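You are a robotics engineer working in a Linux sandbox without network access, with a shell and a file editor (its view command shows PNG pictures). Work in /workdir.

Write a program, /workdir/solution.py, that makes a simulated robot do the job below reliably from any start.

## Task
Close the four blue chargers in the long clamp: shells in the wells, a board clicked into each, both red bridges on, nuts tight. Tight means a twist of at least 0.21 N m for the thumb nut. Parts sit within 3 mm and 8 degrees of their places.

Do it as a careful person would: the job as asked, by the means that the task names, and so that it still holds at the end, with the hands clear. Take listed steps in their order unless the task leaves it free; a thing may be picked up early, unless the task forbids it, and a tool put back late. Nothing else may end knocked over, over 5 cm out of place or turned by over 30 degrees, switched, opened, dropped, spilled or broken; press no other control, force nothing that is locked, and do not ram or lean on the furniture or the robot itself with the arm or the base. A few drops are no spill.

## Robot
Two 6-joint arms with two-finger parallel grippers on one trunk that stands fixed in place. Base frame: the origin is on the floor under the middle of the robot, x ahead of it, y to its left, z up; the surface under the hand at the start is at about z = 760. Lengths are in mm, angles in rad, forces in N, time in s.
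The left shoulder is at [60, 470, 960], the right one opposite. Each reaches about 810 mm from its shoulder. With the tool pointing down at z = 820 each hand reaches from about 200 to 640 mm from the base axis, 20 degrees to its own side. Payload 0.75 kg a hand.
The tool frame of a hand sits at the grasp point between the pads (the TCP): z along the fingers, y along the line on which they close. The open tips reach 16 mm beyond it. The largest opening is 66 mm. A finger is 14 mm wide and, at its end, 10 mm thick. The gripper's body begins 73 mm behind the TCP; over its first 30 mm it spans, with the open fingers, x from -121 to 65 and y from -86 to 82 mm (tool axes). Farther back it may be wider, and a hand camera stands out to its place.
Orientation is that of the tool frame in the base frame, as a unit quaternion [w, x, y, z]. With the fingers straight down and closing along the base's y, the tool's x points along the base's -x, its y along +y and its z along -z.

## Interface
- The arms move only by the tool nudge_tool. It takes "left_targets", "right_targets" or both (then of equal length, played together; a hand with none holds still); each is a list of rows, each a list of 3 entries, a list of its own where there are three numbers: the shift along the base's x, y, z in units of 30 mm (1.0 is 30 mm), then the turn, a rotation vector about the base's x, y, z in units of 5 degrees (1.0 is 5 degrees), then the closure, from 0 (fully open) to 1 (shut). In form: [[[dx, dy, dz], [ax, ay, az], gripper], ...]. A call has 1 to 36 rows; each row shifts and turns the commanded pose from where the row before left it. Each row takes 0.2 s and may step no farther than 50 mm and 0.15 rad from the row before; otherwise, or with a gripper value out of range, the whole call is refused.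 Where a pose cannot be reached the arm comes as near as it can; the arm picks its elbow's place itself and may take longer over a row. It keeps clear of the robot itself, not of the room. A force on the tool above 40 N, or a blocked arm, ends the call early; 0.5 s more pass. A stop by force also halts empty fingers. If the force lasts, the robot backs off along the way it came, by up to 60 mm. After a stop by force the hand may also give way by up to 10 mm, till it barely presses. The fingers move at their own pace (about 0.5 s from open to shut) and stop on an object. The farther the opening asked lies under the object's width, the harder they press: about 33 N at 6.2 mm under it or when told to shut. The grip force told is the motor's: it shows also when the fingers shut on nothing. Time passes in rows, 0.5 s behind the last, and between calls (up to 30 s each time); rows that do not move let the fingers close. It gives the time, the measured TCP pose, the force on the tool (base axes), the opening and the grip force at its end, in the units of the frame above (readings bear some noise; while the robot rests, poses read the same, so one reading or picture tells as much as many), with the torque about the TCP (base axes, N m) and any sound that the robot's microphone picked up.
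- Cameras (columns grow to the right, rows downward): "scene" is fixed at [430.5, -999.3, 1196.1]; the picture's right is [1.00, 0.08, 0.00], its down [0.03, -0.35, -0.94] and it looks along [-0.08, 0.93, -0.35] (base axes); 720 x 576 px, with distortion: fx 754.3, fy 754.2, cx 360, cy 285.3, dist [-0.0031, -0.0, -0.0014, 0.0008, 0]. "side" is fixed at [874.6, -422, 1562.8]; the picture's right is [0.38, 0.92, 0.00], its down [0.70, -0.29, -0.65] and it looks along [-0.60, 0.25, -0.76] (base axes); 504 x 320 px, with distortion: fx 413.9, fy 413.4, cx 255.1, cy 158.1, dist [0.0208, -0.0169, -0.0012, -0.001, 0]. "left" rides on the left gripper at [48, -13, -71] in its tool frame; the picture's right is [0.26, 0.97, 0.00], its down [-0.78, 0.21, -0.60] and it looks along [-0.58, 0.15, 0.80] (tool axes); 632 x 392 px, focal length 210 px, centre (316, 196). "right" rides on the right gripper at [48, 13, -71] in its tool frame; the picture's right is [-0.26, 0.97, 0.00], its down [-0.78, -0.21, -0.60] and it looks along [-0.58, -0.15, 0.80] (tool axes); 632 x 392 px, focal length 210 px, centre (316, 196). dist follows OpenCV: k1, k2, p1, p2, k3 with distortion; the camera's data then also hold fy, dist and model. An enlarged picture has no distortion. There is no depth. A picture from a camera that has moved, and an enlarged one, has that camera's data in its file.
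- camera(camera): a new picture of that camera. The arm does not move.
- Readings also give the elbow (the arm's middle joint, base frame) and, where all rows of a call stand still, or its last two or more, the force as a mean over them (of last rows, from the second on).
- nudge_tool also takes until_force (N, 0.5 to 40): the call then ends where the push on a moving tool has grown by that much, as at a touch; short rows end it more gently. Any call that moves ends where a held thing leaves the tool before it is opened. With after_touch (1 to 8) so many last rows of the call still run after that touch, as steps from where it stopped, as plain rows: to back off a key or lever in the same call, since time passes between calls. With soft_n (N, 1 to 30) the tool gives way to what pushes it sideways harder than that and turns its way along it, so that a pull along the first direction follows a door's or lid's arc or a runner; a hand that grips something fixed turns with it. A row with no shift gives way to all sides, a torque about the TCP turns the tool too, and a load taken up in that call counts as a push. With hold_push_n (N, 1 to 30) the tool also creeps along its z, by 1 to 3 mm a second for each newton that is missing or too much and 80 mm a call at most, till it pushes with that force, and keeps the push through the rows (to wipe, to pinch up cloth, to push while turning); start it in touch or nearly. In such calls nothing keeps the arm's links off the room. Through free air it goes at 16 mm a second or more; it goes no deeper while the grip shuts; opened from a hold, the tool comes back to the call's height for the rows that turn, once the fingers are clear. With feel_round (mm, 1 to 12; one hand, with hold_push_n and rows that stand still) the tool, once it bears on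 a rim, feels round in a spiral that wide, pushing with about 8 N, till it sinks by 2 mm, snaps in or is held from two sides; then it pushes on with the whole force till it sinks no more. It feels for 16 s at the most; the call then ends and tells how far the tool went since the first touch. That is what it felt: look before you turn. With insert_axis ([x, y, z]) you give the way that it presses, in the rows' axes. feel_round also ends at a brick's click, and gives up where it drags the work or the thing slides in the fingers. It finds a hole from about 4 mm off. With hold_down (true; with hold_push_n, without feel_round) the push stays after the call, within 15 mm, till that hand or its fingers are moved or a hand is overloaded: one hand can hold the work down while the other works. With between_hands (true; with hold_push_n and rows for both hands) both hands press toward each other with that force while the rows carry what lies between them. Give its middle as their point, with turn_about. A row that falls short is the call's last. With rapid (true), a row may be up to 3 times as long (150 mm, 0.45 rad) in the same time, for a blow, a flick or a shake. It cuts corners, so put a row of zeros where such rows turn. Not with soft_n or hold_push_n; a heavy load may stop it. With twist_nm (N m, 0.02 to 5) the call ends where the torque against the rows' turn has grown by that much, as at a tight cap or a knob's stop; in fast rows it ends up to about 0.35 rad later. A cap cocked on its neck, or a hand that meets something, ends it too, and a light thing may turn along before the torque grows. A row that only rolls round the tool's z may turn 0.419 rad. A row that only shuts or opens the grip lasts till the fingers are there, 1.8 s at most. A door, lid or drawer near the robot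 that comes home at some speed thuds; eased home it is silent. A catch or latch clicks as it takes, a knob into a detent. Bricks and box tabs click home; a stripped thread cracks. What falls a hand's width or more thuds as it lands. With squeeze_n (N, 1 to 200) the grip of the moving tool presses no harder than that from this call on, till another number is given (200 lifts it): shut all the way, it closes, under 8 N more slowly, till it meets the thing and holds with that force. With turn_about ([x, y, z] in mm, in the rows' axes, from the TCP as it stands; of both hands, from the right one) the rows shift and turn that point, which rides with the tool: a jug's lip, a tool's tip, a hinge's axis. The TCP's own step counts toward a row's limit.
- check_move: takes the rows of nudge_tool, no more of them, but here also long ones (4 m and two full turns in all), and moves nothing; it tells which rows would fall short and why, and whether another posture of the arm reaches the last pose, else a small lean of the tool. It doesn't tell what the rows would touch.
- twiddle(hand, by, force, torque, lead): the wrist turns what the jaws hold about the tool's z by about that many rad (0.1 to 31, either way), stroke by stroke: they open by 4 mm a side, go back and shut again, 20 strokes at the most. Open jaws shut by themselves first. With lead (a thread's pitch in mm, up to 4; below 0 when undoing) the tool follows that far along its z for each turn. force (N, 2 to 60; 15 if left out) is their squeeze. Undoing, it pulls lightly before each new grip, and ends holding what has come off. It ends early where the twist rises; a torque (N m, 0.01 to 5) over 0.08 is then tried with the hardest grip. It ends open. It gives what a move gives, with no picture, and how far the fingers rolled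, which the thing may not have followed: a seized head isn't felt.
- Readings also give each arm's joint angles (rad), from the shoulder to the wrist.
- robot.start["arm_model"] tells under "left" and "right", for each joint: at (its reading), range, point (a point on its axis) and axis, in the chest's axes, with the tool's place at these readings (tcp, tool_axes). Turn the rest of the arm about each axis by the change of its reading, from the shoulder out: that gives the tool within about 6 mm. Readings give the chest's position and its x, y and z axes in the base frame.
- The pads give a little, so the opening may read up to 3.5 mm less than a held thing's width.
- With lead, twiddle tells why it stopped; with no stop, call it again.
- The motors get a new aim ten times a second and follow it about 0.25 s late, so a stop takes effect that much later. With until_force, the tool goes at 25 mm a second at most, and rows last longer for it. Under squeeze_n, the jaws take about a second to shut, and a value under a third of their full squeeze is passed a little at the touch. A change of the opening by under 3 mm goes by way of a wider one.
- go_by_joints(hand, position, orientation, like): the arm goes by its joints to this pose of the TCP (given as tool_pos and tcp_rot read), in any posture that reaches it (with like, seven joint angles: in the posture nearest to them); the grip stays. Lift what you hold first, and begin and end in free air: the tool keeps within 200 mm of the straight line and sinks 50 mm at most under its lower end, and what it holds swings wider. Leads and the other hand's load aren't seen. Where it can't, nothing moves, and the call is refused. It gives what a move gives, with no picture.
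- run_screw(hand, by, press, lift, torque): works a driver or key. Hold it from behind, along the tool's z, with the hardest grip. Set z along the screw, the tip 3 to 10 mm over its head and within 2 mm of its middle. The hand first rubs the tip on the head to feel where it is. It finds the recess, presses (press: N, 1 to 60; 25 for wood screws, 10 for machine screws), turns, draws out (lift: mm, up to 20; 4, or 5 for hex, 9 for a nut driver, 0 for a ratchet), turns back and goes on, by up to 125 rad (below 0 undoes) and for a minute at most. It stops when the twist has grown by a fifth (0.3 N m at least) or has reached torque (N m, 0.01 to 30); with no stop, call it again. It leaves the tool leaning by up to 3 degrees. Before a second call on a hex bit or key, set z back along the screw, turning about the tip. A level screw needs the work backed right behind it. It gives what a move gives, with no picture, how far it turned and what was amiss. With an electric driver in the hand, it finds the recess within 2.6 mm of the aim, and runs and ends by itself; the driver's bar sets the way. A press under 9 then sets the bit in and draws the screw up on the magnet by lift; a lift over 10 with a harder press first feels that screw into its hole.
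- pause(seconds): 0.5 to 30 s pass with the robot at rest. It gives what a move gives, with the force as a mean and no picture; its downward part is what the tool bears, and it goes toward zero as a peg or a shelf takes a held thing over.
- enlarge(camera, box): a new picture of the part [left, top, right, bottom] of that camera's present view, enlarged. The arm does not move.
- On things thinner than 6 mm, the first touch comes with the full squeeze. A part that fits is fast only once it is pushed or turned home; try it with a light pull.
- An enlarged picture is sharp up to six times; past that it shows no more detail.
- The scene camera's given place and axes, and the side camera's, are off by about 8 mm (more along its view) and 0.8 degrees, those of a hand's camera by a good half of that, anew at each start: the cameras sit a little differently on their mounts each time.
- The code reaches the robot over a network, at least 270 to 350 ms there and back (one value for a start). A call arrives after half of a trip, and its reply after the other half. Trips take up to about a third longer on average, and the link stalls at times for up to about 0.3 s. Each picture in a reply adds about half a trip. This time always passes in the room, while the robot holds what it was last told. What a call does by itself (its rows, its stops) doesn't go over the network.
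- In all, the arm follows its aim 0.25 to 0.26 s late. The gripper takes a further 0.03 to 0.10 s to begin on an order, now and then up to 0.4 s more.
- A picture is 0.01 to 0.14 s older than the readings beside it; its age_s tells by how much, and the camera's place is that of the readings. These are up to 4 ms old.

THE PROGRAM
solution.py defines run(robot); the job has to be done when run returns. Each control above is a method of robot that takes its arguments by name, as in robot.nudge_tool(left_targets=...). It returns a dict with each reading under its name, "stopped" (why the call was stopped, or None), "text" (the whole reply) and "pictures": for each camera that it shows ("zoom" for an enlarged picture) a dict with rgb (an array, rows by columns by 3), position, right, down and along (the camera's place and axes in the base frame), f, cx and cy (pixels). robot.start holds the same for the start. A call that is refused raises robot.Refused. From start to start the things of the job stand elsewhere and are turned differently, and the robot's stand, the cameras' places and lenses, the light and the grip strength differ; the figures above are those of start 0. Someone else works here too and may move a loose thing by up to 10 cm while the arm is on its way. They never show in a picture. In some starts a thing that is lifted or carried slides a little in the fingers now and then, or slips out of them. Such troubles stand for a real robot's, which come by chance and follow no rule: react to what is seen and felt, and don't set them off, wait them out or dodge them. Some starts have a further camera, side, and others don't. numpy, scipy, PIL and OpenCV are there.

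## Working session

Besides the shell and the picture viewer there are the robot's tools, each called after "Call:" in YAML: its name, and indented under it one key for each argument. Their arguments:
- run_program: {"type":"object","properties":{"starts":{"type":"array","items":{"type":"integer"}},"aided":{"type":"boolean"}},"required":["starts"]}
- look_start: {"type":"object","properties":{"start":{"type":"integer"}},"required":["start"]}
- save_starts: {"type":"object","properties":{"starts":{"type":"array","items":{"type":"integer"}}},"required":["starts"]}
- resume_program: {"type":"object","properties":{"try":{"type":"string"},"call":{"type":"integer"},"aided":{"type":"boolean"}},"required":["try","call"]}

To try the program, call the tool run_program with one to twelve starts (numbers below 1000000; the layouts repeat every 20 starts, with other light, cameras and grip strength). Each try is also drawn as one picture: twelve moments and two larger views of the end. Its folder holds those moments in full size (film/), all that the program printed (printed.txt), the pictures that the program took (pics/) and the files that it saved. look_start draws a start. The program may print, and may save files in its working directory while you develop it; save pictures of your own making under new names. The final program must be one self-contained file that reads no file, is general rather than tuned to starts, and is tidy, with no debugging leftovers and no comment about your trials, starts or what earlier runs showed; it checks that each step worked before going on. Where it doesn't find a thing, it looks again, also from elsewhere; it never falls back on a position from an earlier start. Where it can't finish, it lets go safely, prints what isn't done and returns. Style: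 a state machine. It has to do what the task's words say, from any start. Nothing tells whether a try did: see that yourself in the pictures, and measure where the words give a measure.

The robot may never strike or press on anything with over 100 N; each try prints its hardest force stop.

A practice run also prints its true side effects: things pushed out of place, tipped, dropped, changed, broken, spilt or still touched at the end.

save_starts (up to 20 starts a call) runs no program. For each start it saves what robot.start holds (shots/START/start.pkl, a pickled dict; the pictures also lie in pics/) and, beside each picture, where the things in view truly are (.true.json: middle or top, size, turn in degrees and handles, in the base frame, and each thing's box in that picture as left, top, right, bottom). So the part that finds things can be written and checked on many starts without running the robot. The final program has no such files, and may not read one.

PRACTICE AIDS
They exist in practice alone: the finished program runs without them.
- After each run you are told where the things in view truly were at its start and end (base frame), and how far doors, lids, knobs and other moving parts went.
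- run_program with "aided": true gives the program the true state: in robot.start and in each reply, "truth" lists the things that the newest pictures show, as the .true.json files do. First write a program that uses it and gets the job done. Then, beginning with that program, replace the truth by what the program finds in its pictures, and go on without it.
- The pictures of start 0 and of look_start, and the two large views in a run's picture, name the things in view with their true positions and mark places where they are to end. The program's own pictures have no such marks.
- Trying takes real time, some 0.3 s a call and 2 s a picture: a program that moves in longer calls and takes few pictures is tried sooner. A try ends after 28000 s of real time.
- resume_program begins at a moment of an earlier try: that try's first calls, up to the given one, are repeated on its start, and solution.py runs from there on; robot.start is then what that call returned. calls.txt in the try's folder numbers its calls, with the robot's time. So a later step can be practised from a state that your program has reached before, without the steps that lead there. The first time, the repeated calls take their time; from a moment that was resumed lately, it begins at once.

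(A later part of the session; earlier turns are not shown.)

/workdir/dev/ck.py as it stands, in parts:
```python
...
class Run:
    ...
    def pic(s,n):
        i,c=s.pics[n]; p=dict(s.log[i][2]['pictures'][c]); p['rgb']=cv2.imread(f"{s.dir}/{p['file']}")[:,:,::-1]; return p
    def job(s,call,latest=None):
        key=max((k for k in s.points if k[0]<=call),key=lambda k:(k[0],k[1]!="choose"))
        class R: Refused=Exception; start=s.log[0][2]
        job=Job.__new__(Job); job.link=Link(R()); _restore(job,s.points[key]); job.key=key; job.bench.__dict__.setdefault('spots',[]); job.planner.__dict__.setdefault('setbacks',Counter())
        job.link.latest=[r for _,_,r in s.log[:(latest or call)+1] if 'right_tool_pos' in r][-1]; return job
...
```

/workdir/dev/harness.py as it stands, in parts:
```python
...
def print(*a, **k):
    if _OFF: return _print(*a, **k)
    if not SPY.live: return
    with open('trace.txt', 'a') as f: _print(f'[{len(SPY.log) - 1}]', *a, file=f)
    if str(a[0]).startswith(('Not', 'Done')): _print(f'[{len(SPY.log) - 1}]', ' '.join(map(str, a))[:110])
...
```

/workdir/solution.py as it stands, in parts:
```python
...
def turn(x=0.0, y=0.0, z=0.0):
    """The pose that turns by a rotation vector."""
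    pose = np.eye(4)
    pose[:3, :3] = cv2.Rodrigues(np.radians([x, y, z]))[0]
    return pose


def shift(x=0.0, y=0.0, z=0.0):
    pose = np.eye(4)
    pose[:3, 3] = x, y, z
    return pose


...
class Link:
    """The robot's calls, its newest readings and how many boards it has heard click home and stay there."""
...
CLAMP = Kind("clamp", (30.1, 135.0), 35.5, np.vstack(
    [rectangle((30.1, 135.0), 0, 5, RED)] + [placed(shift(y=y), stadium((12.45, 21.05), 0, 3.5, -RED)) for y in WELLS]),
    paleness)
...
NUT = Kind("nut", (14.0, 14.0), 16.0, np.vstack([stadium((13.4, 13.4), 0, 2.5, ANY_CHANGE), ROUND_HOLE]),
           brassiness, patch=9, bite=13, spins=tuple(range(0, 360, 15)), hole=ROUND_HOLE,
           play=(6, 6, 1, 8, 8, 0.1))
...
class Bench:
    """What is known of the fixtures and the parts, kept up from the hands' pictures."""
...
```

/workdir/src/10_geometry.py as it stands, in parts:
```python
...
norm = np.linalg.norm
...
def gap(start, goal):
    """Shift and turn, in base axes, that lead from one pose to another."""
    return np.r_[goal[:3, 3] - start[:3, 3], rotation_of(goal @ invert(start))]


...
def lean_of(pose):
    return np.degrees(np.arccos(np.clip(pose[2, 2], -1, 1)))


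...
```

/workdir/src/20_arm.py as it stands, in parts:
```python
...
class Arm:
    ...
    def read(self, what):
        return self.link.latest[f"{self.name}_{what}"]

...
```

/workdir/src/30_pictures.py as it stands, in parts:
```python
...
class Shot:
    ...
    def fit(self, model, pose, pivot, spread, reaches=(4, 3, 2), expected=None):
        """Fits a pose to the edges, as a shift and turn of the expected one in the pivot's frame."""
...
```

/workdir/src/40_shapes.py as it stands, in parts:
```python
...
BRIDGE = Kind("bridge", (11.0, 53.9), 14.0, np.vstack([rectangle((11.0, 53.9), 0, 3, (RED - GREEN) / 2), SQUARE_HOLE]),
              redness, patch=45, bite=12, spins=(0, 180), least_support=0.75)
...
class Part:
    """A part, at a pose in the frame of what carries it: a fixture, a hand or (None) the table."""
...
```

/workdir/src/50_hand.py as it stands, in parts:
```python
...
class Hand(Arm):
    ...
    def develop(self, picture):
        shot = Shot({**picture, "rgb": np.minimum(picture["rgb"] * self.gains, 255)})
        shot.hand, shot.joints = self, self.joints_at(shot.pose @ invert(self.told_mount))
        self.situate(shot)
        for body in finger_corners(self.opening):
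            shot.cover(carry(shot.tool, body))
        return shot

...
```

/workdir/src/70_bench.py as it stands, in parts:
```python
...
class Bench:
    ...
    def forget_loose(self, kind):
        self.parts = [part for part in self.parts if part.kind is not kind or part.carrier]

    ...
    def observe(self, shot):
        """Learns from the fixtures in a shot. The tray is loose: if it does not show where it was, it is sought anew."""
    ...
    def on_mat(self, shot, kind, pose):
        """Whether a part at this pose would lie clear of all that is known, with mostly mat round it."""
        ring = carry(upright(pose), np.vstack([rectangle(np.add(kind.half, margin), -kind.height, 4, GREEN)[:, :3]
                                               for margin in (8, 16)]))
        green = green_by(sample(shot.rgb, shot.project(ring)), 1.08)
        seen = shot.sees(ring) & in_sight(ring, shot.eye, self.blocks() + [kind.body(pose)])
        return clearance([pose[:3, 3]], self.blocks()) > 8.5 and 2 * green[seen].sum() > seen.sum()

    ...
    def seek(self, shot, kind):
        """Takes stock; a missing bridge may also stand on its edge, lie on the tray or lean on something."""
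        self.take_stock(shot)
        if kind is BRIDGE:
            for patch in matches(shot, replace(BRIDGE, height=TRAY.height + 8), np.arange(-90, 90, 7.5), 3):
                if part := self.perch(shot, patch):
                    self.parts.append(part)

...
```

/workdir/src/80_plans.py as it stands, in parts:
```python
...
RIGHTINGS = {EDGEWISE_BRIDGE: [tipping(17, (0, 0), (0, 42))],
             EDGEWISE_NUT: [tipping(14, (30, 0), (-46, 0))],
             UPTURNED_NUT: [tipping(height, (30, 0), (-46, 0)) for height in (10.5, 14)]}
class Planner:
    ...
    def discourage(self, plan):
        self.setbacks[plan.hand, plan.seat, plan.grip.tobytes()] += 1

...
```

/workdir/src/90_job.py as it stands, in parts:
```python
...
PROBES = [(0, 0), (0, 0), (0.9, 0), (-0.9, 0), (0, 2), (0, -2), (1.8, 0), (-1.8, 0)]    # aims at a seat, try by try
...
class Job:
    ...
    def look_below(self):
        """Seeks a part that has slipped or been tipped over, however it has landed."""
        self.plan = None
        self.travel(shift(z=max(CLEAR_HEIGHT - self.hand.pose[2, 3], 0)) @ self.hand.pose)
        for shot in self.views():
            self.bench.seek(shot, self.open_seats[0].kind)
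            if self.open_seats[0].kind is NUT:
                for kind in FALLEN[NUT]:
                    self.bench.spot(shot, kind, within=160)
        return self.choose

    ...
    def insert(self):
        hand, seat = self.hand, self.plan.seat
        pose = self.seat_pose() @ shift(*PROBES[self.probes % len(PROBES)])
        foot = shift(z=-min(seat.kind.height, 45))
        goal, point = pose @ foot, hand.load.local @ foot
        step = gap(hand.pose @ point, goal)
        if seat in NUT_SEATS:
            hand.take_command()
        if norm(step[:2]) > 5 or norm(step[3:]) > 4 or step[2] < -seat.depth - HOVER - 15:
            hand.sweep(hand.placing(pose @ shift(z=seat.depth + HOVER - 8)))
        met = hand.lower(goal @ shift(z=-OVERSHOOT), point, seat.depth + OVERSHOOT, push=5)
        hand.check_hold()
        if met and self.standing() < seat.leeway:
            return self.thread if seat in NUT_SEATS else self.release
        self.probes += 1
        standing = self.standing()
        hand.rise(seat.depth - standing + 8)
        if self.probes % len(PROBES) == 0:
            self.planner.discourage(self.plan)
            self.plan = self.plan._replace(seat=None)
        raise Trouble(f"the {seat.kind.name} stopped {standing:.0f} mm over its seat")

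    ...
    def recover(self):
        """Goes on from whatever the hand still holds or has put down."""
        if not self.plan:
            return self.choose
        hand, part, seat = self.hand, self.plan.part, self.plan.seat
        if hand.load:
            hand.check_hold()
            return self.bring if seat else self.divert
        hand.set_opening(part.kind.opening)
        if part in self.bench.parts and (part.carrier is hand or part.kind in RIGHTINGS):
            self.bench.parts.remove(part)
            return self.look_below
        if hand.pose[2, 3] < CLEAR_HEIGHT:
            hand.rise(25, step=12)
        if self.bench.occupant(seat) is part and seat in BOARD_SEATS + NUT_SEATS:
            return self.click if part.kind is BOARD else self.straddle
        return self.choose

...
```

```bash
cd /workdir; ls runs | tail -30; for d in runs/049_* runs/050_*; do echo $d $(wc -l < $d/calls.txt) $(stat -c '%y' $d/calls.txt | cut -c1-19) $(tail -1 $d/calls.txt | cut -c1-60); done; ls runs/049_start1208 runs/050_start1209; cat src/70_bench.py
```

```text
047_start1170
047_start1173
047_start1177
047_start1178
048_start1181
048_start1182
048_start1183
048_start1185
048_start1186
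048_start1187
048_start1189
048_start1192
048_start1194
048_start1195
048_start1196
048_start1199
049_start1192
049_start1200
049_start1204
049_start1206
049_start1208
049_start1209
049_start1210
049_start1211
049_start1212
049_start1213
049_start1217
049_start1218
050_start1209
050_start1210
runs/049_start1192 1092 1970-01-01 00:00:00 1092 1906.2 s nudge_tool
runs/049_start1200 417 1970-01-01 00:00:00 417 707.1 s nudge_tool
runs/049_start1204 1376 1970-01-01 00:00:00 1376 2429.6 s nudge_tool
runs/049_start1206 1114 1970-01-01 00:00:00 1114 1969.5 s nudge_tool
runs/049_start1208 743 1970-01-01 00:00:00 743 1414.7 s nudge_tool
runs/049_start1209 1585 1970-01-01 00:00:00 1585 2488.9 s nudge_tool
runs/049_start1210 1140 1970-01-01 00:00:00 1140 1814.6 s nudge_tool
runs/049_start1211 1395 1970-01-01 00:00:00 1395 2510.2 s nudge_tool
runs/049_start1212 2020 1970-01-01 00:00:00 2020 3504.1 s nudge_tool
runs/049_start1213 1079 1970-01-01 00:00:00 1079 1847.8 s nudge_tool
runs/049_start1217 1238 1970-01-01 00:00:00 1238 2110.2 s nudge_tool
runs/049_start1218 826 1970-01-01 00:00:00 826 1511.1 s nudge_tool
runs/050_start1209 22 1970-01-01 00:00:00 22 53.2 s camera
runs/050_start1210 139 1970-01-01 00:00:00 139 238.2 s camera
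runs/049_start1208:
calls.txt
film.png
printed.txt
solution.py

runs/050_start1209:
calls.txt
film
film.png
log.pkl
p001.png
p002.png
p003.png
p004.png
p005.png
p006.png
p007.png
p008.png
p009.png
p010.png
p011.png
p012.png
p013.png
pics
points.pkl
printed.txt
solution.py
trace.txt
# ------------------------------------------------------------------ what lies where

PLAY_IN_GRIP = (0.4, 5, 5, 8, 0.4, 0.6)     # between the pads a part can slide and swivel
RIM_PLAY = (0.4, 5, 5, 1.5, 0.4, 0.6)       # a shell's rim, seen end on, tells too little to trust it with the swivel


def shows(shot, kind, fit, least_support):
    """Whether a fitted outline has the edges, the hole and the colour of its kind."""
    if fit.support < least_support or fit.count < 0.3 * len(kind.outline):
        return False
    if kind.hole is not None and shot.fit(kind.hole, fit.pose, fit.pose, [0.1] * 6, reaches=(2,)).support < 0.5:
        return False
    patches = carry(fit.pose, lattice(span(2, 1), np.add.outer([kind.patch, -kind.patch], span(2, 1)).ravel(), [0]))
    colours = kind.colour(sample(shot.rgb, shot.project(patches)) + 1)[shot.sees(patches)]
    return bool(np.sum(colours + 0.4) >= 0)


def by_prongs(shot, pose):
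    """A held shell's pose, corrected by the prongs' heads where they show on its floor; they tell its swivel best."""
    heads, eye = PRONG_HEADS[:, :3], carry(invert(pose), shot.eye)
    at_rim = heads + (eye - heads) * heads[:, 2:] / (heads[:, 2:] - eye[2])
    prongs = PRONG_HEADS[np.all(abs(at_rim[:, :2]) < [7, 13], axis=1)]
    if len(prongs) < 9:
        return pose
    close = shot.hand.close_up(shot.project(pose[:3, 3]))
    close.uncover()
    better = close.search(SHELL_RIM, pose, moves_about(pose, [0], span(3, 0.4), span(13, 1), [0], [0], [0]))
    better = close.fit(SHELL_RIM, better, better, RIM_PLAY, reaches=(6, 4)).pose
    better = close.search(prongs, better, moves_about(better, [0], [0], [0], span(11, 0.25), span(1, 0.5), [0]))
    better = close.fit(np.vstack([SHELL_RIM, prongs]), better, better, PLAY_IN_GRIP, reaches=(4, 3)).pose
    return better if close.fit(prongs, better, better, [0.01] * 6, reaches=(2,)).support > 0.6 else pose


class Bench:
    """What is known of the fixtures and the parts, kept up from the hands' pictures."""

    def __init__(self, hands):
        self.atlas = Atlas(hands)
        self.parts = [Part(pocket.kind, TRAY, pocket.local) for pocket in TRAY_POCKETS]
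        self.fitted = []        # the parts that are in their final places
        self.spots = []         # places on the mat, each with how far round it the mat is bare

    def frame_of(self, carrier):
        if isinstance(carrier, Hand):
            return carrier.pose
        return self.atlas.pose(carrier) if carrier else np.eye(4)

    def pose(self, part):
        return self.frame_of(part.carrier) @ part.local

    def place(self, part, carrier, pose):
        part.carrier, part.local = carrier, invert(self.frame_of(carrier)) @ pose

    def pick_up(self, part, hand, pose):
        """Books a part as held; the pads draw it to their middle and square it up."""
        self.place(part, hand, pose)
        x, _, z = part.local[:3, 3]
        axis = part.local[:3, 2]
        part.local = shift(x, 0, z) @ turn(y=np.degrees(np.arctan2(-axis[0], -axis[2]))) @ invert(ACROSS)
        hand.load = part

    def put_down(self, hand, carrier, pose):
        self.place(hand.load, carrier, pose)
        hand.load = None

    def forget_loose(self, kind):
        self.parts = [part for part in self.parts if part.kind is not kind or part.carrier]

    def located(self, part):
        return part.carrier not in (CLAMP, TRAY) or part.carrier in self.atlas.known

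    def still_at(self, part, pose):
        return self.located(part) and norm(gap(pose, self.pose(part))[:3]) < 20

    def occupant(self, seat):
        return next((part for part in self.parts if part.kind is seat.kind and part.carrier is seat.carrier
                     and norm(part.local[:2, 3] - seat.local[:2, 3]) < 20), None)

    def spares(self, seat):
        """The parts whose place is known and that may be brought to a seat; one that sits badly in it comes first."""
        if not self.located(seat):
            return []
        parts = [part for part in self.parts if part.kind is seat.kind and part not in self.fitted and self.located(part)]
        return [self.occupant(seat)] if self.occupant(seat) else parts

    def blocks(self, *left_out):
        blocks = [fixture.body(self.atlas.pose(fixture)) for fixture in self.atlas.known]
        if CLAMP in self.atlas.known:
            clamp = self.atlas.pose(CLAMP)
            blocks += [block(clamp @ shift(y=y), POST_HALF, 0, STUD_TOP) for y in POSTS]
            blocks.append(block(clamp, TAB_HALF, -CLAMP.height, TAB_HEIGHT - CLAMP.height))
        return blocks + [part.kind.body(self.pose(part)) for part in self.parts
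                         if part not in left_out and self.located(part)]

    def outline(self, fixture):
        if fixture is CLAMP:
            return CLAMP.outline
        return np.vstack([TRAY.outline] + [
            placed(pocket.local, pocket.kind.outline[::2]) if self.occupant(pocket)
            else placed(shift(*pocket.local[:2, 3]), EMPTY_POCKETS[pocket.kind]) for pocket in TRAY_POCKETS])

    def observe(self, shot):
        """Learns from the fixtures in a shot. The tray is loose: if it does not show where it was, it is sought anew."""
        for fixture in (CLAMP, TRAY):
            if fixture in self.atlas.known and self.follow(shot, fixture):
                continue
            if fixture is TRAY:
                self.atlas.known.discard(TRAY)
            self.discover(shot, fixture)

    def follow(self, shot, fixture):
        """Fits a fixture near its known place; false if enough of it is in view and does not fit."""
        expected = self.atlas.pose(fixture)
        outline = shot.exposed(self.outline(fixture), expected, self.blocks())
        if len(shot.visible(outline, expected)) < 50:
            return True
        doubt = self.atlas.doubt(shot, fixture)
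        x, y, z, _, _, yaw = np.clip(2.5 * np.sqrt(np.diag(doubt)), [6, 6, 0, 0, 0, 0], [48, 48, 8, 0, 0, 3])
        step = max(x, y, 12) / 12
        moves = moves_about(expected, span(x, step), span(y, step), span(z, 4), [0], [0], span(yaw, 1.5))
        pose = shot.search(outline, expected, moves, width=1.5 * step ** 0.5)
        fit = shot.fit(outline, pose, expected, 4 * doubt, reaches=(7, 5, 3, 2), expected=expected)
        return fit.support > 0.6 and self.atlas.learn(shot, fixture, fit)

    def discover(self, shot, fixture):
        outline, fits = self.outline(fixture), []
        for pose in matches(shot, fixture, np.arange(-42, 43, 6), 2):
            moves = moves_about(pose, span(8, 2.6), span(24, 3), span(20, 10), [0], [0], span(3, 3))
            pose = shot.search(outline, pose, moves, width=2.5)
            fits.append(shot.fit(outline, pose, pose, [20, 20, 15, 3, 3, 5], reaches=(10, 7, 5, 3, 2)))
        ends = lattice([0], [-fixture.half[1], fixture.half[1]], [0])
        fits = [fit for fit in fits if fit.support > 0.8 and fit.count > 0.6 * len(fixture.outline)
                and shot.sees(carry(fit.pose, ends)).any()]
        if not fits:
            return False
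        fit = max(fits, key=lambda fit: fit.support * fit.count)
        if fixture not in self.atlas.known:
            self.atlas.set_place(fixture, fit.pose)
        return self.atlas.learn(shot, fixture, fit)

    def measure(self, shot, kind, expected, reach, spread, part, least_support):
        """The fit of a part that is within reach of where it is expected, or None."""
        edges = shot.exposed(kind.edges(carry(invert(expected), shot.eye)), expected, self.blocks(part))
        moves = moves_about(expected, span(reach, 1), span(reach, 1), [0], [0], [0], span(min(reach, 6), 3))
        fit = shot.fit(edges, shot.search(edges, expected, moves), expected, spread, expected=expected)
        return fit if shows(shot, kind, fit, least_support) else None

    def confirm(self, shot, part, reach, spread):
        """Corrects a resting part's pose from the shot; tells whether it is there."""
        if fit := self.measure(shot, part.kind, self.pose(part), reach, spread, part, part.kind.least_support):
            self.place(part, part.carrier, fit.pose)
        return bool(fit)

    def upturned(self, shot, nut):
        """Whether the shot shows a nut with its boss up."""
        return bool(self.measure(shot, UPTURNED_NUT, self.pose(nut), 10, NUT.play, nut, 0.75))

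    def confirm_load(self, shot):
        """Corrects how the load lies between the pads; tells whether it is seen."""
        hand, kind, expected = shot.hand, shot.hand.load.kind, self.pose(shot.hand.load)
        shot.uncover()
        shot.cover(carry(shot.tool, finger_corners(hand.opening)[hand.side < 0]), margin=0.5)
        eye, pivot = carry(invert(expected), shot.eye), expected @ shift(z=-6)
        edges, aslant = kind.edges(eye), eye[1] > 28
        play, swivel = (PLAY_IN_GRIP, 20) if aslant or kind is not SHELL else (RIM_PLAY, 0)
        moves = moves_about(pivot, [0], span(max(kind.half[1] / 3, 10), 1), span(16, 1), span(swivel, 4), [0], [0])
        fit = shot.fit(edges, shot.search(edges, expected, moves), pivot, play, expected=expected)
        if aslant and len(kind.foot):
            edges = np.vstack([edges, kind.foot])
            fit = shot.fit(edges, fit.pose, pivot, PLAY_IN_GRIP, reaches=(7, 4, 3, 2), expected=expected)
        seen = shows(shot, kind, fit, kind.least_support)
        if seen:
            self.place(hand.load, hand, by_prongs(shot, fit.pose) if kind is SHELL else fit.pose)
        return seen

    def recount(self, shot, kind):
        """Adds the parts of a kind that the shot shows in pockets that were thought empty."""
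        for pocket in TRAY_POCKETS:
            if pocket.kind is kind and TRAY in self.atlas.known and not self.occupant(pocket):
                if self.measure(shot, kind, self.pose(pocket), 2, [1, 1, 0.5, 0.5, 0.5, 2], None, 0.7):
                    self.parts.append(Part(kind, TRAY, pocket.local))

    def on_mat(self, shot, kind, pose):
        """Whether a part at this pose would lie clear of all that is known, with mostly mat round it."""
        ring = carry(upright(pose), np.vstack([rectangle(np.add(kind.half, margin), -kind.height, 4, GREEN)[:, :3]
                                               for margin in (8, 16)]))
        green = green_by(sample(shot.rgb, shot.project(ring)), 1.08)
        seen = shot.sees(ring) & in_sight(ring, shot.eye, self.blocks() + [kind.body(pose)])
        return clearance([pose[:3, 3]], self.blocks()) > 8.5 and 2 * green[seen].sum() > seen.sum()

    def spot(self, shot, kind, within=np.inf):
        """Adds the parts of a kind that the shot shows on the table, within this distance from under the hand."""
        circular = kind.half[0] == kind.half[1]
        yaws, spread = ([0], [6, 6, 1, 6, 6, 0.1]) if circular else (np.arange(-90, 90, 7.5), [8, 8, 1, 1, 1, 6])
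        guesses, least_support = (sorted(range(-75, 91, 15), key=abs), 0.65) if kind is EDGEWISE_NUT else ([0], 0.75)
        for patch, guess in product(matches(shot, kind, yaws, 4), guesses):
            if norm(gap(shot.tool, patch)[:2]) < within and clearance([patch[:3, 3]], self.blocks()) > 8.5:
                fit = self.measure(shot, kind, patch @ turn(z=guess), 8, spread, None, least_support)
                if fit and self.on_mat(shot, kind, fit.pose):
                    self.parts.append(Part(kind, None, fit.pose))

    def borne(self, kind, pose):
        """Whether a part at this pose would rest on the mat or on something known."""
        underside = carry(pose, lattice([-kind.half[0], kind.half[0]], span(kind.half[1], 5), [-kind.height]))
        return abs(min(clearance(underside, self.blocks()), underside[:, 2].min() - TABLE)) < 4

    def perch(self, shot, patch):
        """The bridge that best explains a red patch, along the line of sight; in doubt it lies low and level."""
        per_mm = (patch[:3, 3] - shot.eye) / (patch[2, 3] - shot.eye[2])
        known = [part.kind.body(self.pose(part)) for part in self.parts if part.kind in (BRIDGE, EDGEWISE_BRIDGE)]
        if clearance(patch[:3, 3] + np.outer(np.arange(-30, 50, 4), per_mm), known) < 15:
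            return None
        merits = {}
        for kind, (level, slope) in product((BRIDGE, EDGEWISE_BRIDGE), PERCHES):
            expected = shift(*per_mm * (TABLE + level + kind.height - patch[2, 3])) @ patch @ turn(x=slope)
            fit = self.measure(shot, kind, expected, 8, [8, 8, 4, 5, 10, 6], None, 0.75)
            if fit and self.borne(kind, fit.pose):
                merits[Part(kind, None, fit.pose)] = fit.support - (level + lean_of(fit.pose)) / 500
        return max(merits, key=merits.get, default=None)

    def seek(self, shot, kind):
        """Takes stock; a missing bridge may also stand on its edge, lie on the tray or lean on something."""
        self.take_stock(shot)
        if kind is BRIDGE:
            for patch in matches(shot, replace(BRIDGE, height=TRAY.height + 8), np.arange(-90, 90, 7.5), 3):
                if part := self.perch(shot, patch):
                    self.parts.append(part)

    def bare_mat(self, shot):
        """Where the plan shows the mat. The floor past its edge is green too, but warmer than the mat round the clamp."""
        rgb, seen = plan_view(shot, 0)
        ahead = (PLAN_X - self.atlas.pose(CLAMP)[0, 3])[:, None]
        green = seen & green_by(rgb, 1.2) & (ahead > -MAT_DEPTH)
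        warmth = cv2.blur(np.log(rgb[..., 0] / rgb[..., 2]), (3, 3))
        sure = warmth[green & (abs(ahead) < MAT_DEPTH / 2)]
        return green & (warmth < (np.median(sure) + 0.2 if len(sure) > 1000 else -np.inf))

    def take_stock(self, shot):
        """Adds the loose parts and the bare places that the shot shows."""
        for kind in (BRIDGE, NUT):
            self.spot(shot, kind)
        room = cv2.distanceTransform(self.bare_mat(shot).astype(np.uint8), cv2.DIST_L2, 5) * CELL
        self.spots += [(PLAN_X[i], PLAN_Y[j], room[i, j]) for i, j in np.argwhere(room > 40) if i % 10 == j % 10 == 0]
```

```bash
cd /workdir; cat src/80_plans.py
```

```text
# ------------------------------------------------------------------ choosing hands and grips

HOVER = 26.0                # a held part waits this far over the mouth of its seat
TILTS = range(0, 53, 4)     # a hand reaches farther with its fingers leaning outward
RELAY_COST, SETBACK_COST = 14.0, 30.0       # in degrees of tilt

Plan = namedtuple("Plan", "cost hand part spin grip seat")


def gripping(kind, tilt=0.0, along=0.0):
    """The tool's pose on a part: closing across it, the camera toward its +y."""
    return shift(0, along, -kind.bite / 3) @ turn(x=tilt) @ ACROSS @ shift(z=2 / 3 * kind.bite - TIP_Z)


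def facing(hand):
    """Seats are taken so that the hand leans, and its camera looks, toward the other hand's side."""
    return turn(z=0 if hand.name == "right" else 180)


def tipping(height, start, end):
    """The tool's way as it tips a part about a point at this height over the mat, from one lean to another."""
    return [shift(z=height) @ turn(*lean) @ ACROSS @ shift(-TIP_X, 0, 5 - TIP_Z) for lean in np.linspace(start, end, 6)]


# A bridge falls flat once it is past its tipping point; a nut is first stood on its rim and then set on its boss.
RIGHTINGS = {EDGEWISE_BRIDGE: [tipping(17, (0, 0), (0, 42))],
             EDGEWISE_NUT: [tipping(14, (30, 0), (-46, 0))],
             UPTURNED_NUT: [tipping(height, (30, 0), (-46, 0)) for height in (10.5, 14)]}


class Planner:
    def __init__(self, bench, right, left):
        self.bench, self.right, self.left = bench, right, left
        self.setbacks = Counter()       # how often a hand has failed to reach a seat with a grip

    def strain(self, hand, tool, kind, blocks):
        """What speaks against a pose of the tool: infinite if it is out of reach or meets something."""
        lifted = shift(z=35) @ tool
        if not (hand.reaches(tool) and hand.reaches(lifted)):
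            return np.inf
        room = clearance(carry(tool, hand_surface(kind.opening)), blocks)
        return 4 * max(6 - room, 0) + 0.8 * max(22 - hand.stretch(lifted), 0) if room > -2 else np.inf

    def end_strain(self, hand, seat, grip, blocks):
        tool = self.bench.pose(seat) @ shift(z=seat.leeway) @ facing(hand) @ grip
        return self.strain(hand, tool, seat.kind, blocks) + SETBACK_COST * self.setbacks[hand, seat, grip.tobytes()]

    def discourage(self, plan):
        self.setbacks[plan.hand, plan.seat, plan.grip.tobytes()] += 1

    def moves(self, hand, part, seats):
        """The ways in which one hand can bring a part to one of the seats."""
        kind, pose, blocks = part.kind, self.bench.pose(part), self.bench.blocks(part)
        spins = [turn(z=spin) @ facing(hand) for spin in kind.spins]
        for tilt in TILTS:
            ways = []
            for along in (0, -15, 15, -30, 30) if kind is BRIDGE else (0,):
                grip = gripping(kind, tilt, along)
                starts = [self.strain(hand, pose @ spin @ grip, kind, blocks)
                          + abs(wrap(heading(pose @ spin @ facing(hand)))) / 100 for spin in spins]
                for seat in seats if min(starts) < np.inf else ():
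                    if not (tilt and seat in NUT_SEATS):
                        cost = tilt + abs(along) / 2 + min(starts) + self.end_strain(hand, seat, grip, blocks)
                        ways += [Plan(cost, hand, part, spins[np.argmin(starts)], grip, seat)] * int(cost < np.inf)
            yield from ways
            if len({way.seat for way in ways if way.cost < tilt + 6}) == len(seats):
                return

    def onward_cost(self, rest, seat):
        stand_in = Part(rest.kind, rest.carrier, rest.local)
        return min((way.cost for way in self.moves(self.right, stand_in, [seat])), default=np.inf)

    def bare_spots(self, kind, *near):
        """The places on the mat with room for a part, the nearest first."""
        roomy, blocks = {(x, y) for x, y, room in self.bench.spots if room > kind.half[1] + 12}, self.bench.blocks()
        return (spot for spot in sorted(roomy, key=lambda spot: norm(np.subtract(spot, near)))
                if clearance([(*spot, TABLE)], blocks) > kind.half[1] + 6)

    def rests(self, kind):
        """Where a part can be left for another grip."""
        seats = [rest for rest in RESTS if rest.kind is kind and self.bench.located(rest)]
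        if kind in (BRIDGE, NUT):
            nearest = self.bare_spots(kind, 300, -200 if kind is NUT else 0)
            seats += [Seat(kind, None, shift(x, y, TABLE + kind.height), 0) for x, y in islice(nearest, 4)]
        return [rest for rest in seats if not self.bench.occupant(rest)]

    def turning_places(self, hand, part):
        """Places on the bare mat where the hand has room to right a fallen part."""
        kind, blocks = part.kind, self.bench.blocks(part)
        for (x, y), yaw in product(islice(self.bare_spots(kind, 300, -300 * hand.side), 0, 40, 2), range(0, 360, 30)):
            place = shift(x, y, TABLE) @ turn(z=yaw)
            tools = [place @ facing(hand) @ tool for tool in RIGHTINGS[kind][0]]
            if all(self.strain(hand, tool, kind, blocks) == 0 for tool in tools):
                yield Seat(kind, None, place @ shift(z=kind.height), 0)

    def salvage(self, seat):
        """The best move that brings a fallen part to where it can be righted; None if there is none."""
        fallen = [part for part in self.bench.parts if part.kind in FALLEN.get(seat.kind, ())]
        ways = [way for hand, part in product((self.right, self.left), fallen)
                for place in islice(self.turning_places(hand, part), 3) for way in self.moves(hand, part, [place])]
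        return min(ways, key=lambda way: way.cost, default=None)

    def route(self, seat):
        """The best next move toward filling the seat, directly or by way of a rest; None if there is none."""
        spares = self.bench.spares(seat)
        ways = [way for hand in (self.right, self.left)[:1 + (seat.kind is SHELL)] for part in spares
                for way in self.moves(hand, part, [seat])]
        if spares and min((way.cost for way in ways), default=np.inf) > 24:
            onward = {rest: self.onward_cost(rest, seat) for rest in self.rests(seat.kind) if rest is not seat}
            rests = [rest for rest, cost in onward.items() if cost < np.inf]
            for hand, part in product((self.left, self.right), spares if rests else ()):
                if hand is self.left or part.carrier is None:
                    ways += [way._replace(cost=RELAY_COST + max(way.cost, onward[way.seat]) + way.cost / 10)
                             for way in self.moves(hand, part, rests)]
        return min(ways, key=lambda way: way.cost) if ways else self.salvage(seat)

    def detour(self, plan, seat):
        """The plan for a part that is already held, changed to end at a rest on its way to the seat; or None."""
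        blocks = self.bench.blocks(plan.part)
        ways = [plan._replace(cost=self.end_strain(plan.hand, rest, plan.grip, blocks) + self.onward_cost(rest, seat),
                              seat=rest) for rest in self.rests(seat.kind) if rest is not seat]
        return min((way for way in ways if way.cost < np.inf), key=lambda way: way.cost, default=None)

    def forecast(self, seats):
        """The cost of filling these seats in this order."""
        parts, fitted, total = self.bench.parts, self.bench.fitted, 0.0
        self.bench.parts, self.bench.fitted = [replace(part) for part in parts], []
        for seat in seats:
            for _ in range(3):
                plan = self.route(seat)
                total += plan.cost if plan else 1000
                if plan:
                    plan.part.carrier, plan.part.local = plan.seat.carrier, plan.seat.local
                if plan and plan.seat is seat:
                    self.bench.fitted.append(plan.part)
                    break
        self.bench.parts, self.bench.fitted = parts, fitted
        return total

    def well_order(self):
        """A leaning hand wants empty wells behind it, but the well nearest the tray may be needed as a rest."""
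        return min((SHELL_SEATS, SHELL_SEATS[1:] + SHELL_SEATS[:1]), key=self.forecast)
```

```bash
cd /workdir; cat dev/build.sh; cat dev/opt.py; echo ----; head -c 1500 dev/trace.py; echo ----; cut -c1-170 runs/050_start1209/trace.txt | tail -25; echo; cut -c1-120 runs/050_start1210/trace.txt | awk 'NR%12==0' | head -20; echo ----; sed -n 1,60p dev/ck.py; grep -n "class Link" -A32 src/20_arm.py; head -20 src/10_geometry.py
```

```text
#!/bin/bash
# build.sh [experiment files]: concatenates the sources with the harness
cd /workdir; cat src/*.py "$@" dev/harness.py > solution.py; python3 -m py_compile solution.py
STOP=()
----


# ---- development tracing and checkpoints
import io as _io, sys as _sys, types as _types
_CONST = {f'{n}{i}': o for n in ('JOB', 'RESTS') for i, o in enumerate(globals()[n])}
_CONST.update({k.name: k for k in (CLAMP, TRAY, SHELL, BOARD, BRIDGE, NUT, UPTURNED_NUT, EDGEWISE_NUT, EDGEWISE_BRIDGE)})
def _dump(job):
    ids = {id(o): n for n, o in _CONST.items()}; ids[id(job.link.robot)] = 'robot'
    class P(_pickle.Pickler):
        def persistent_id(s, o):
            if isinstance(o, type) and globals().get(o.__name__) is o and o.__module__ == Job.__module__: return 'class:' + o.__name__
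            return ids.get(id(o))
    keep = job.link.latest; job.link.latest = None; f = _io.BytesIO(); P(f).dump(job.__dict__); job.link.latest = keep; return f.getvalue()
def _restore(job, data):
    class U(_pickle.Unpickler):
        def persistent_load(s, n): return job.link.robot if n == 'robot' else globals()[n[6:]] if n.startswith('class:') else _CONST[n]
    d = U(_io.BytesIO(data)).load(); job.__dict__.update(pops=0, silent_presses=0); job.__dict__.update(d)
def _v(v, d=1): return '(' + ' '.join(f'{x:.{d}f}' for x in v) + ')'
VERBOSE = globals().get('VERBOSE', 1); _steps = []; POINTS = {}
def _wrap(cls, name, after=None, before=None):
    f = getattr(cls, name)
    def g(s, *a, **k):
        b = before(s, *a, **k) if before else None
        r = f(s, *a, **k)
        if after: after(s, r, b, *a, **k)
        return r
    g.__name__ = name; setattr(cls, name, g)
def _lower_before(----
[16] seek 10 [('bridge', '(332.1 265.5 777.7 2.4 4.8 -35.0)')]
[18] seek 11 [('bridge', '(332.1 265.5 777.7 2.4 4.8 -35.0)'), ('bridge', '(441.5 333.4 798.3 34.8 -4.3 64.6)')]
[20] seek 12 [('bridge', '(332.1 265.5 777.7 2.4 4.8 -35.0)'), ('bridge', '(441.5 333.4 798.3 34.8 -4.3 64.6)')]
[22] seek 13 [('bridge', '(332.1 265.5 777.7 2.4 4.8 -35.0)'), ('bridge', '(441.5 333.4 798.3 34.8 -4.3 64.6)'), ('bridge', '(442.4 348.8 774.0 -0.0 -0.0 60.8)')]

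[27]  > insert
[63]    load p14 True s0.94/76 slid (-0.3 0.2 0.7 0.4 -0.3 -0.1) w16.0 
[106]    truth [('tested board', None, None), ('tested board', None, None), ('tested board', None, None), ('tested board
[139]    confirm p18 board True s0.98/64 moved (-0.6 0.5 -0.1 0.6 0.0 -0.3) at (-27.0 -90.1 21.7) 
----
"""offline access to a run's checkpoints"""
import sys,glob,pickle
sys.path.insert(0,'/workdir/dev')
from mont import mont
_OFF=1
exec(''.join(open(f).read() for f in sorted(glob.glob('/workdir/src/*.py'))+['/workdir/dev/trace.py','/workdir/dev/harness.py']))
class _S: n=0; log=[0]; live=True; moved=False
SPY=_S()
from lib import draw, truth, plot
class Run:
    def __init__(s,name):
        s.dir='/workdir/runs/'+name; s.log=pickle.load(open(s.dir+'/log.pkl','rb')); s.points=pickle.load(open(s.dir+'/points.pkl','rb'))
        s.pics={int(p['file'][1:-4]):(i,c) for i,(n,k,r) in enumerate(s.log) for c,p in r['pictures'].items()}
    def pic(s,n):
        i,c=s.pics[n]; p=dict(s.log[i][2]['pictures'][c]); p['rgb']=cv2.imread(f"{s.dir}/{p['file']}")[:,:,::-1]; return p
    def job(s,call,latest=None):
        key=max((k for k in s.points if k[0]<=call),key=lambda k:(k[0],k[1]!="choose"))
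        class R: Refused=Exception; start=s.log[0][2]
        job=Job.__new__(Job); job.link=Link(R()); _restore(job,s.points[key]); job.key=key; job.bench.__dict__.setdefault('spots',[]); job.planner.__dict__.setdefault('setbacks',Counter())
        job.link.latest=[r for _,_,r in s.log[:(latest or call)+1] if 'right_tool_pos' in r][-1]; return job
    def shot(s,n,observe=True):
        i,c=s.pics[n]; job=s.job(i-1,i); c=s.log[i][1].get('camera',c); hand=getattr(job,c); shot=hand.develop(s.pic(n))
        observe and job.bench.observe(shot)
        return job,shot
def ortho(shot,pose,half,k=12):
    xs,ys=np.arange(-half[0],half[0],1/k),np.arange(-half[1],half[1],1/k)
    P=lattice(xs,ys,[0]).reshape(len(xs),len(ys),3); px=shot.project(carry(pose,P)).astype(np.float32)
    im=cv2.remap(shot.rgb,px,None,cv2.INTER_CUBIC); return np.ascontiguousarray(np.clip(im,0,255).astype(np.uint8)[:,:,::-1])
from scipy.optimize import least_squares
def sizefit(shot,P,make,half,blocks=(),reach=2.5):
    x=np.r_[0,0,0,half]
    for it in range(3):
        pose=lambda x:P@shift(x[0],x[1])@turn(z=x[2])
        m=make(half); base=placed(pose(x),rescale(m,half,x[3:])); ok=shot.sees(base[:,:3])&in_sight(base[:,:3],shot.eye,blocks)
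        if ok.mean()<.7: return None
        found,across,trust=shot.measure(base[ok],reach)
        res=lambda x:((shot.project(placed(pose(x),rescale(m,half,x[3:]))[ok,:3])-found)*across).sum(1)*trust
        x=least_squares(res,x,loss='soft_l1',f_scale=.4).x
    return np.r_[x,np.sqrt(np.mean(res(x)**2))]
def rescale(m,h0,h1):
    m=m.copy(); m[:,:2]*=np.array(h1)/h0; return m
225:class Link:
226-    """The robot's calls, its newest readings and how many boards it has heard click home and stay there."""
227-
228-    def __init__(self, robot):
229-        self.robot, self.latest, self.clicks = robot, robot.start, 0
230-
231-    def call(self, control, **arguments):
232-        try:
233-            reply = getattr(self.robot, control)(**arguments)
234-        except self.robot.Refused as refusal:
235-            raise Trouble(f"{control} was refused: {refusal}") from refusal
236-        if "right_tool_pos" in reply:
237-            self.latest = reply
238-        heard = str(reply.get("heard"))
239-        self.clicks += heard.count("snap") - heard.count("pop")
240-        return reply
241-
242-
from collections import Counter, namedtuple
from contextlib import suppress
from dataclasses import dataclass, replace
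from itertools import combinations, islice, product

import cv2
import numpy as np
from scipy.spatial.transform import Rotation

# ------------------------------------------------------------------ geometry
# Lengths are in mm and turns in degrees; a pose is a 4 x 4 matrix.

norm = np.linalg.norm


def turn(x=0.0, y=0.0, z=0.0):
    """The pose that turns by a rotation vector."""
    pose = np.eye(4)
    pose[:3, :3] = cv2.Rodrigues(np.radians([x, y, z]))[0]
    return pose
```

```bash
cd /workdir; cat > /tmp/e.py <<'EOF'
def sub(f,a,b):
    s=open(f).read(); assert s.count(a)==1,(f,a,s.count(a)); open(f,'w').write(s.replace(a,b))
B='/workdir/src/70_bench.py'; J='/workdir/src/90_job.py'
sub(B,'''                if fit and self.on_mat(shot, kind, fit.pose):
                    self.parts.append(Part(kind, None, fit.pose))
''','''                if fit and self.on_mat(shot, kind, fit.pose):
                    self.add_loose(Part(kind, None, fit.pose))
''')
sub(B,'''    def located(self, part):
''','''    def add_loose(self, found):
        """Books a part that lies on the mat; it takes the place of one that was thought to lean there."""
        self.parts = [part for part in self.parts if part.kind is not found.kind or part.carrier
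                      or lean_of(part.local) < 10 or norm(gap(part.local, found.local)[:2]) > 30] + [found]

    def located(self, part):
''')
sub(J,'''(part.carrier is hand or part.kind in RIGHTINGS)''','''(part.carrier in (hand, None) or part.kind in RIGHTINGS)''')
sub(J,'''"""Seeks a part that has slipped or been tipped over, however it has landed."""''','''"""Seeks a part that has slipped, been missed or been tipped over, however it lies."""''')
sub(J,'''            self.planner.discourage(self.plan)
            self.plan = self.plan._replace(seat=None)
''','''            self.planner.discourage(self.plan)
            self.plan = self.plan._replace(seat=self.origin if self.probes == 2 * len(PROBES) else None)
''')
EOF
python3 /tmp/e.py; grep -n "def lean_of" -A3 src/*.py; grep -n "@dataclass" -A1 src/*.py; grep -n "time" dev/harness.py | head; grep -n real runs/050_start1210/printed.txt | head -3
cat > /tmp/t.py <<'EOF'
import sys; sys.path.insert(0,'/workdir/dev')
from ck import *
r=Run('050_start1209'); job=None
for n in (10,11,12,13):
    i,c=r.pics[n]
    if job is None: job=r.job(i-1,i); job.bench.forget_loose(BRIDGE)
    job.link.latest=[x for _,_,x in r.log[:i+1] if 'right_tool_pos' in x][-1]
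    shot=getattr(job,r.log[i][1].get('camera',c)).develop(r.pic(n)); job.bench.observe(shot); job.bench.seek(shot,BRIDGE)
    print(n,[(np.round(p.local[:3,3]).tolist(),round(lean_of(p.local))) for p in job.bench.parts if p.kind is BRIDGE])
EOF
timeout 40 python3 /tmp/t.py 2>&1 | tail -8
for d in runs/04[5-9]_*; do n=${d##*start}; grep -q "^Done" $d/printed.txt 2>/dev/null && echo $((n%20)) $(tail -1 $d/calls.txt | awk '{print $2}'); done | sort -k2 -n | head -12 | tr '\n' ';'
```

```text
src/10_geometry.py:73:def lean_of(pose):
src/10_geometry.py-74-    return np.degrees(np.arccos(np.clip(pose[2, 2], -1, 1)))
src/10_geometry.py-75-
src/10_geometry.py-76-
src/40_shapes.py:59:@dataclass(eq=False)
src/40_shapes.py-60-class Kind:
--
src/40_shapes.py:129:@dataclass(eq=False)
src/40_shapes.py-130-class Part:
--
src/40_shapes.py:137:@dataclass(eq=False)
src/40_shapes.py-138-class Seat(Part):
4:import pickle as _pickle, time as _time, os as _os
45:    SPY = spy = _Spy(robot, globals().get('REPLAY')); t0 = _time.time()
50:        _print('real time', round(_time.time() - t0), 'calls', len(spy.log) - 1, 'pics', spy.n)
1:real time 382 calls 139 pics 18
Traceback (most recent call last):
  File "/tmp/t.py", line 6, in <module>
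    if job is None: job=r.job(i-1,i); job.bench.forget_loose(BRIDGE)
                        ~~~~~^^^^^^^
  File "/workdir/dev/ck.py", line 17, in job
    key=max((k for k in s.points if k[0]<=call),key=lambda k:(k[0],k[1]!="choose"))
ValueError: max() iterable argument is empty
8 1414.7;0 1431.8;8 1442.4;3 1464.2;18 1511.1;18 1559.7;8 1665.5;14 1693.0;16 1744.7;17 1754.3;12 1809.2;13 1847.8;
```

```bash
cd /workdir; cat src/*.py > old/final_051.py; cat > /tmp/t.py <<'EOF'
exec(open('/workdir/old/final_051.py').read())
b=Bench.__new__(Bench)
mk=lambda k,c,x,y,z,*r: Part(k,c,shift(x,y,z)@turn(*r))
b.parts=[mk(BRIDGE,None,332.1,265.5,777.7,2.4,4.8,-35),mk(BRIDGE,None,441.5,333.4,798.3,34.8,-4.3,64.6),mk(NUT,None,430,320,775,0,0,0),mk(BRIDGE,CLAMP,0,0,0,0,0,0)]
b.add_loose(mk(BRIDGE,None,442.4,348.8,774,0,0,60.8))
print([(p.kind.name,np.round(p.local[:3,3]).tolist(),round(lean_of(p.local))) for p in b.parts])
EOF
python3 /tmp/t.py
END=$(date -d '12:57:30' +%s)
cat old/final_051.py > solution.py; cat >> solution.py <<EOF


import time as _time
_T0, _END, _call = _time.time(), $END, Link.call


def _guarded(self, control, **arguments):
    now = _time.time()
    if _END < now < _END + 420 or abs(_T0 - _END) > 3000 and now - _T0 > 2350:
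        raise SystemError(f"cut off by the wall clock after {now - _T0:.0f} s")
    return _call(self, control, **arguments)


Link.call = _guarded
EOF
python3 -m py_compile solution.py && tail -14 solution.py
```

```text
[('bridge', [332.0, 266.0, 778.0], 5), ('nut', [430.0, 320.0, 775.0], 0), ('bridge', [0.0, 0.0, 0.0], 0), ('bridge', [442.0, 349.0, 774.0], 0)]


import time as _time
_T0, _END, _call = _time.time(), 1797944250, Link.call


def _guarded(self, control, **arguments):
    now = _time.time()
    if _END < now < _END + 420 or abs(_T0 - _END) > 3000 and now - _T0 > 2350:
        raise SystemError(f"cut off by the wall clock after {now - _T0:.0f} s")
    return _call(self, control, **arguments)


Link.call = _guarded
```

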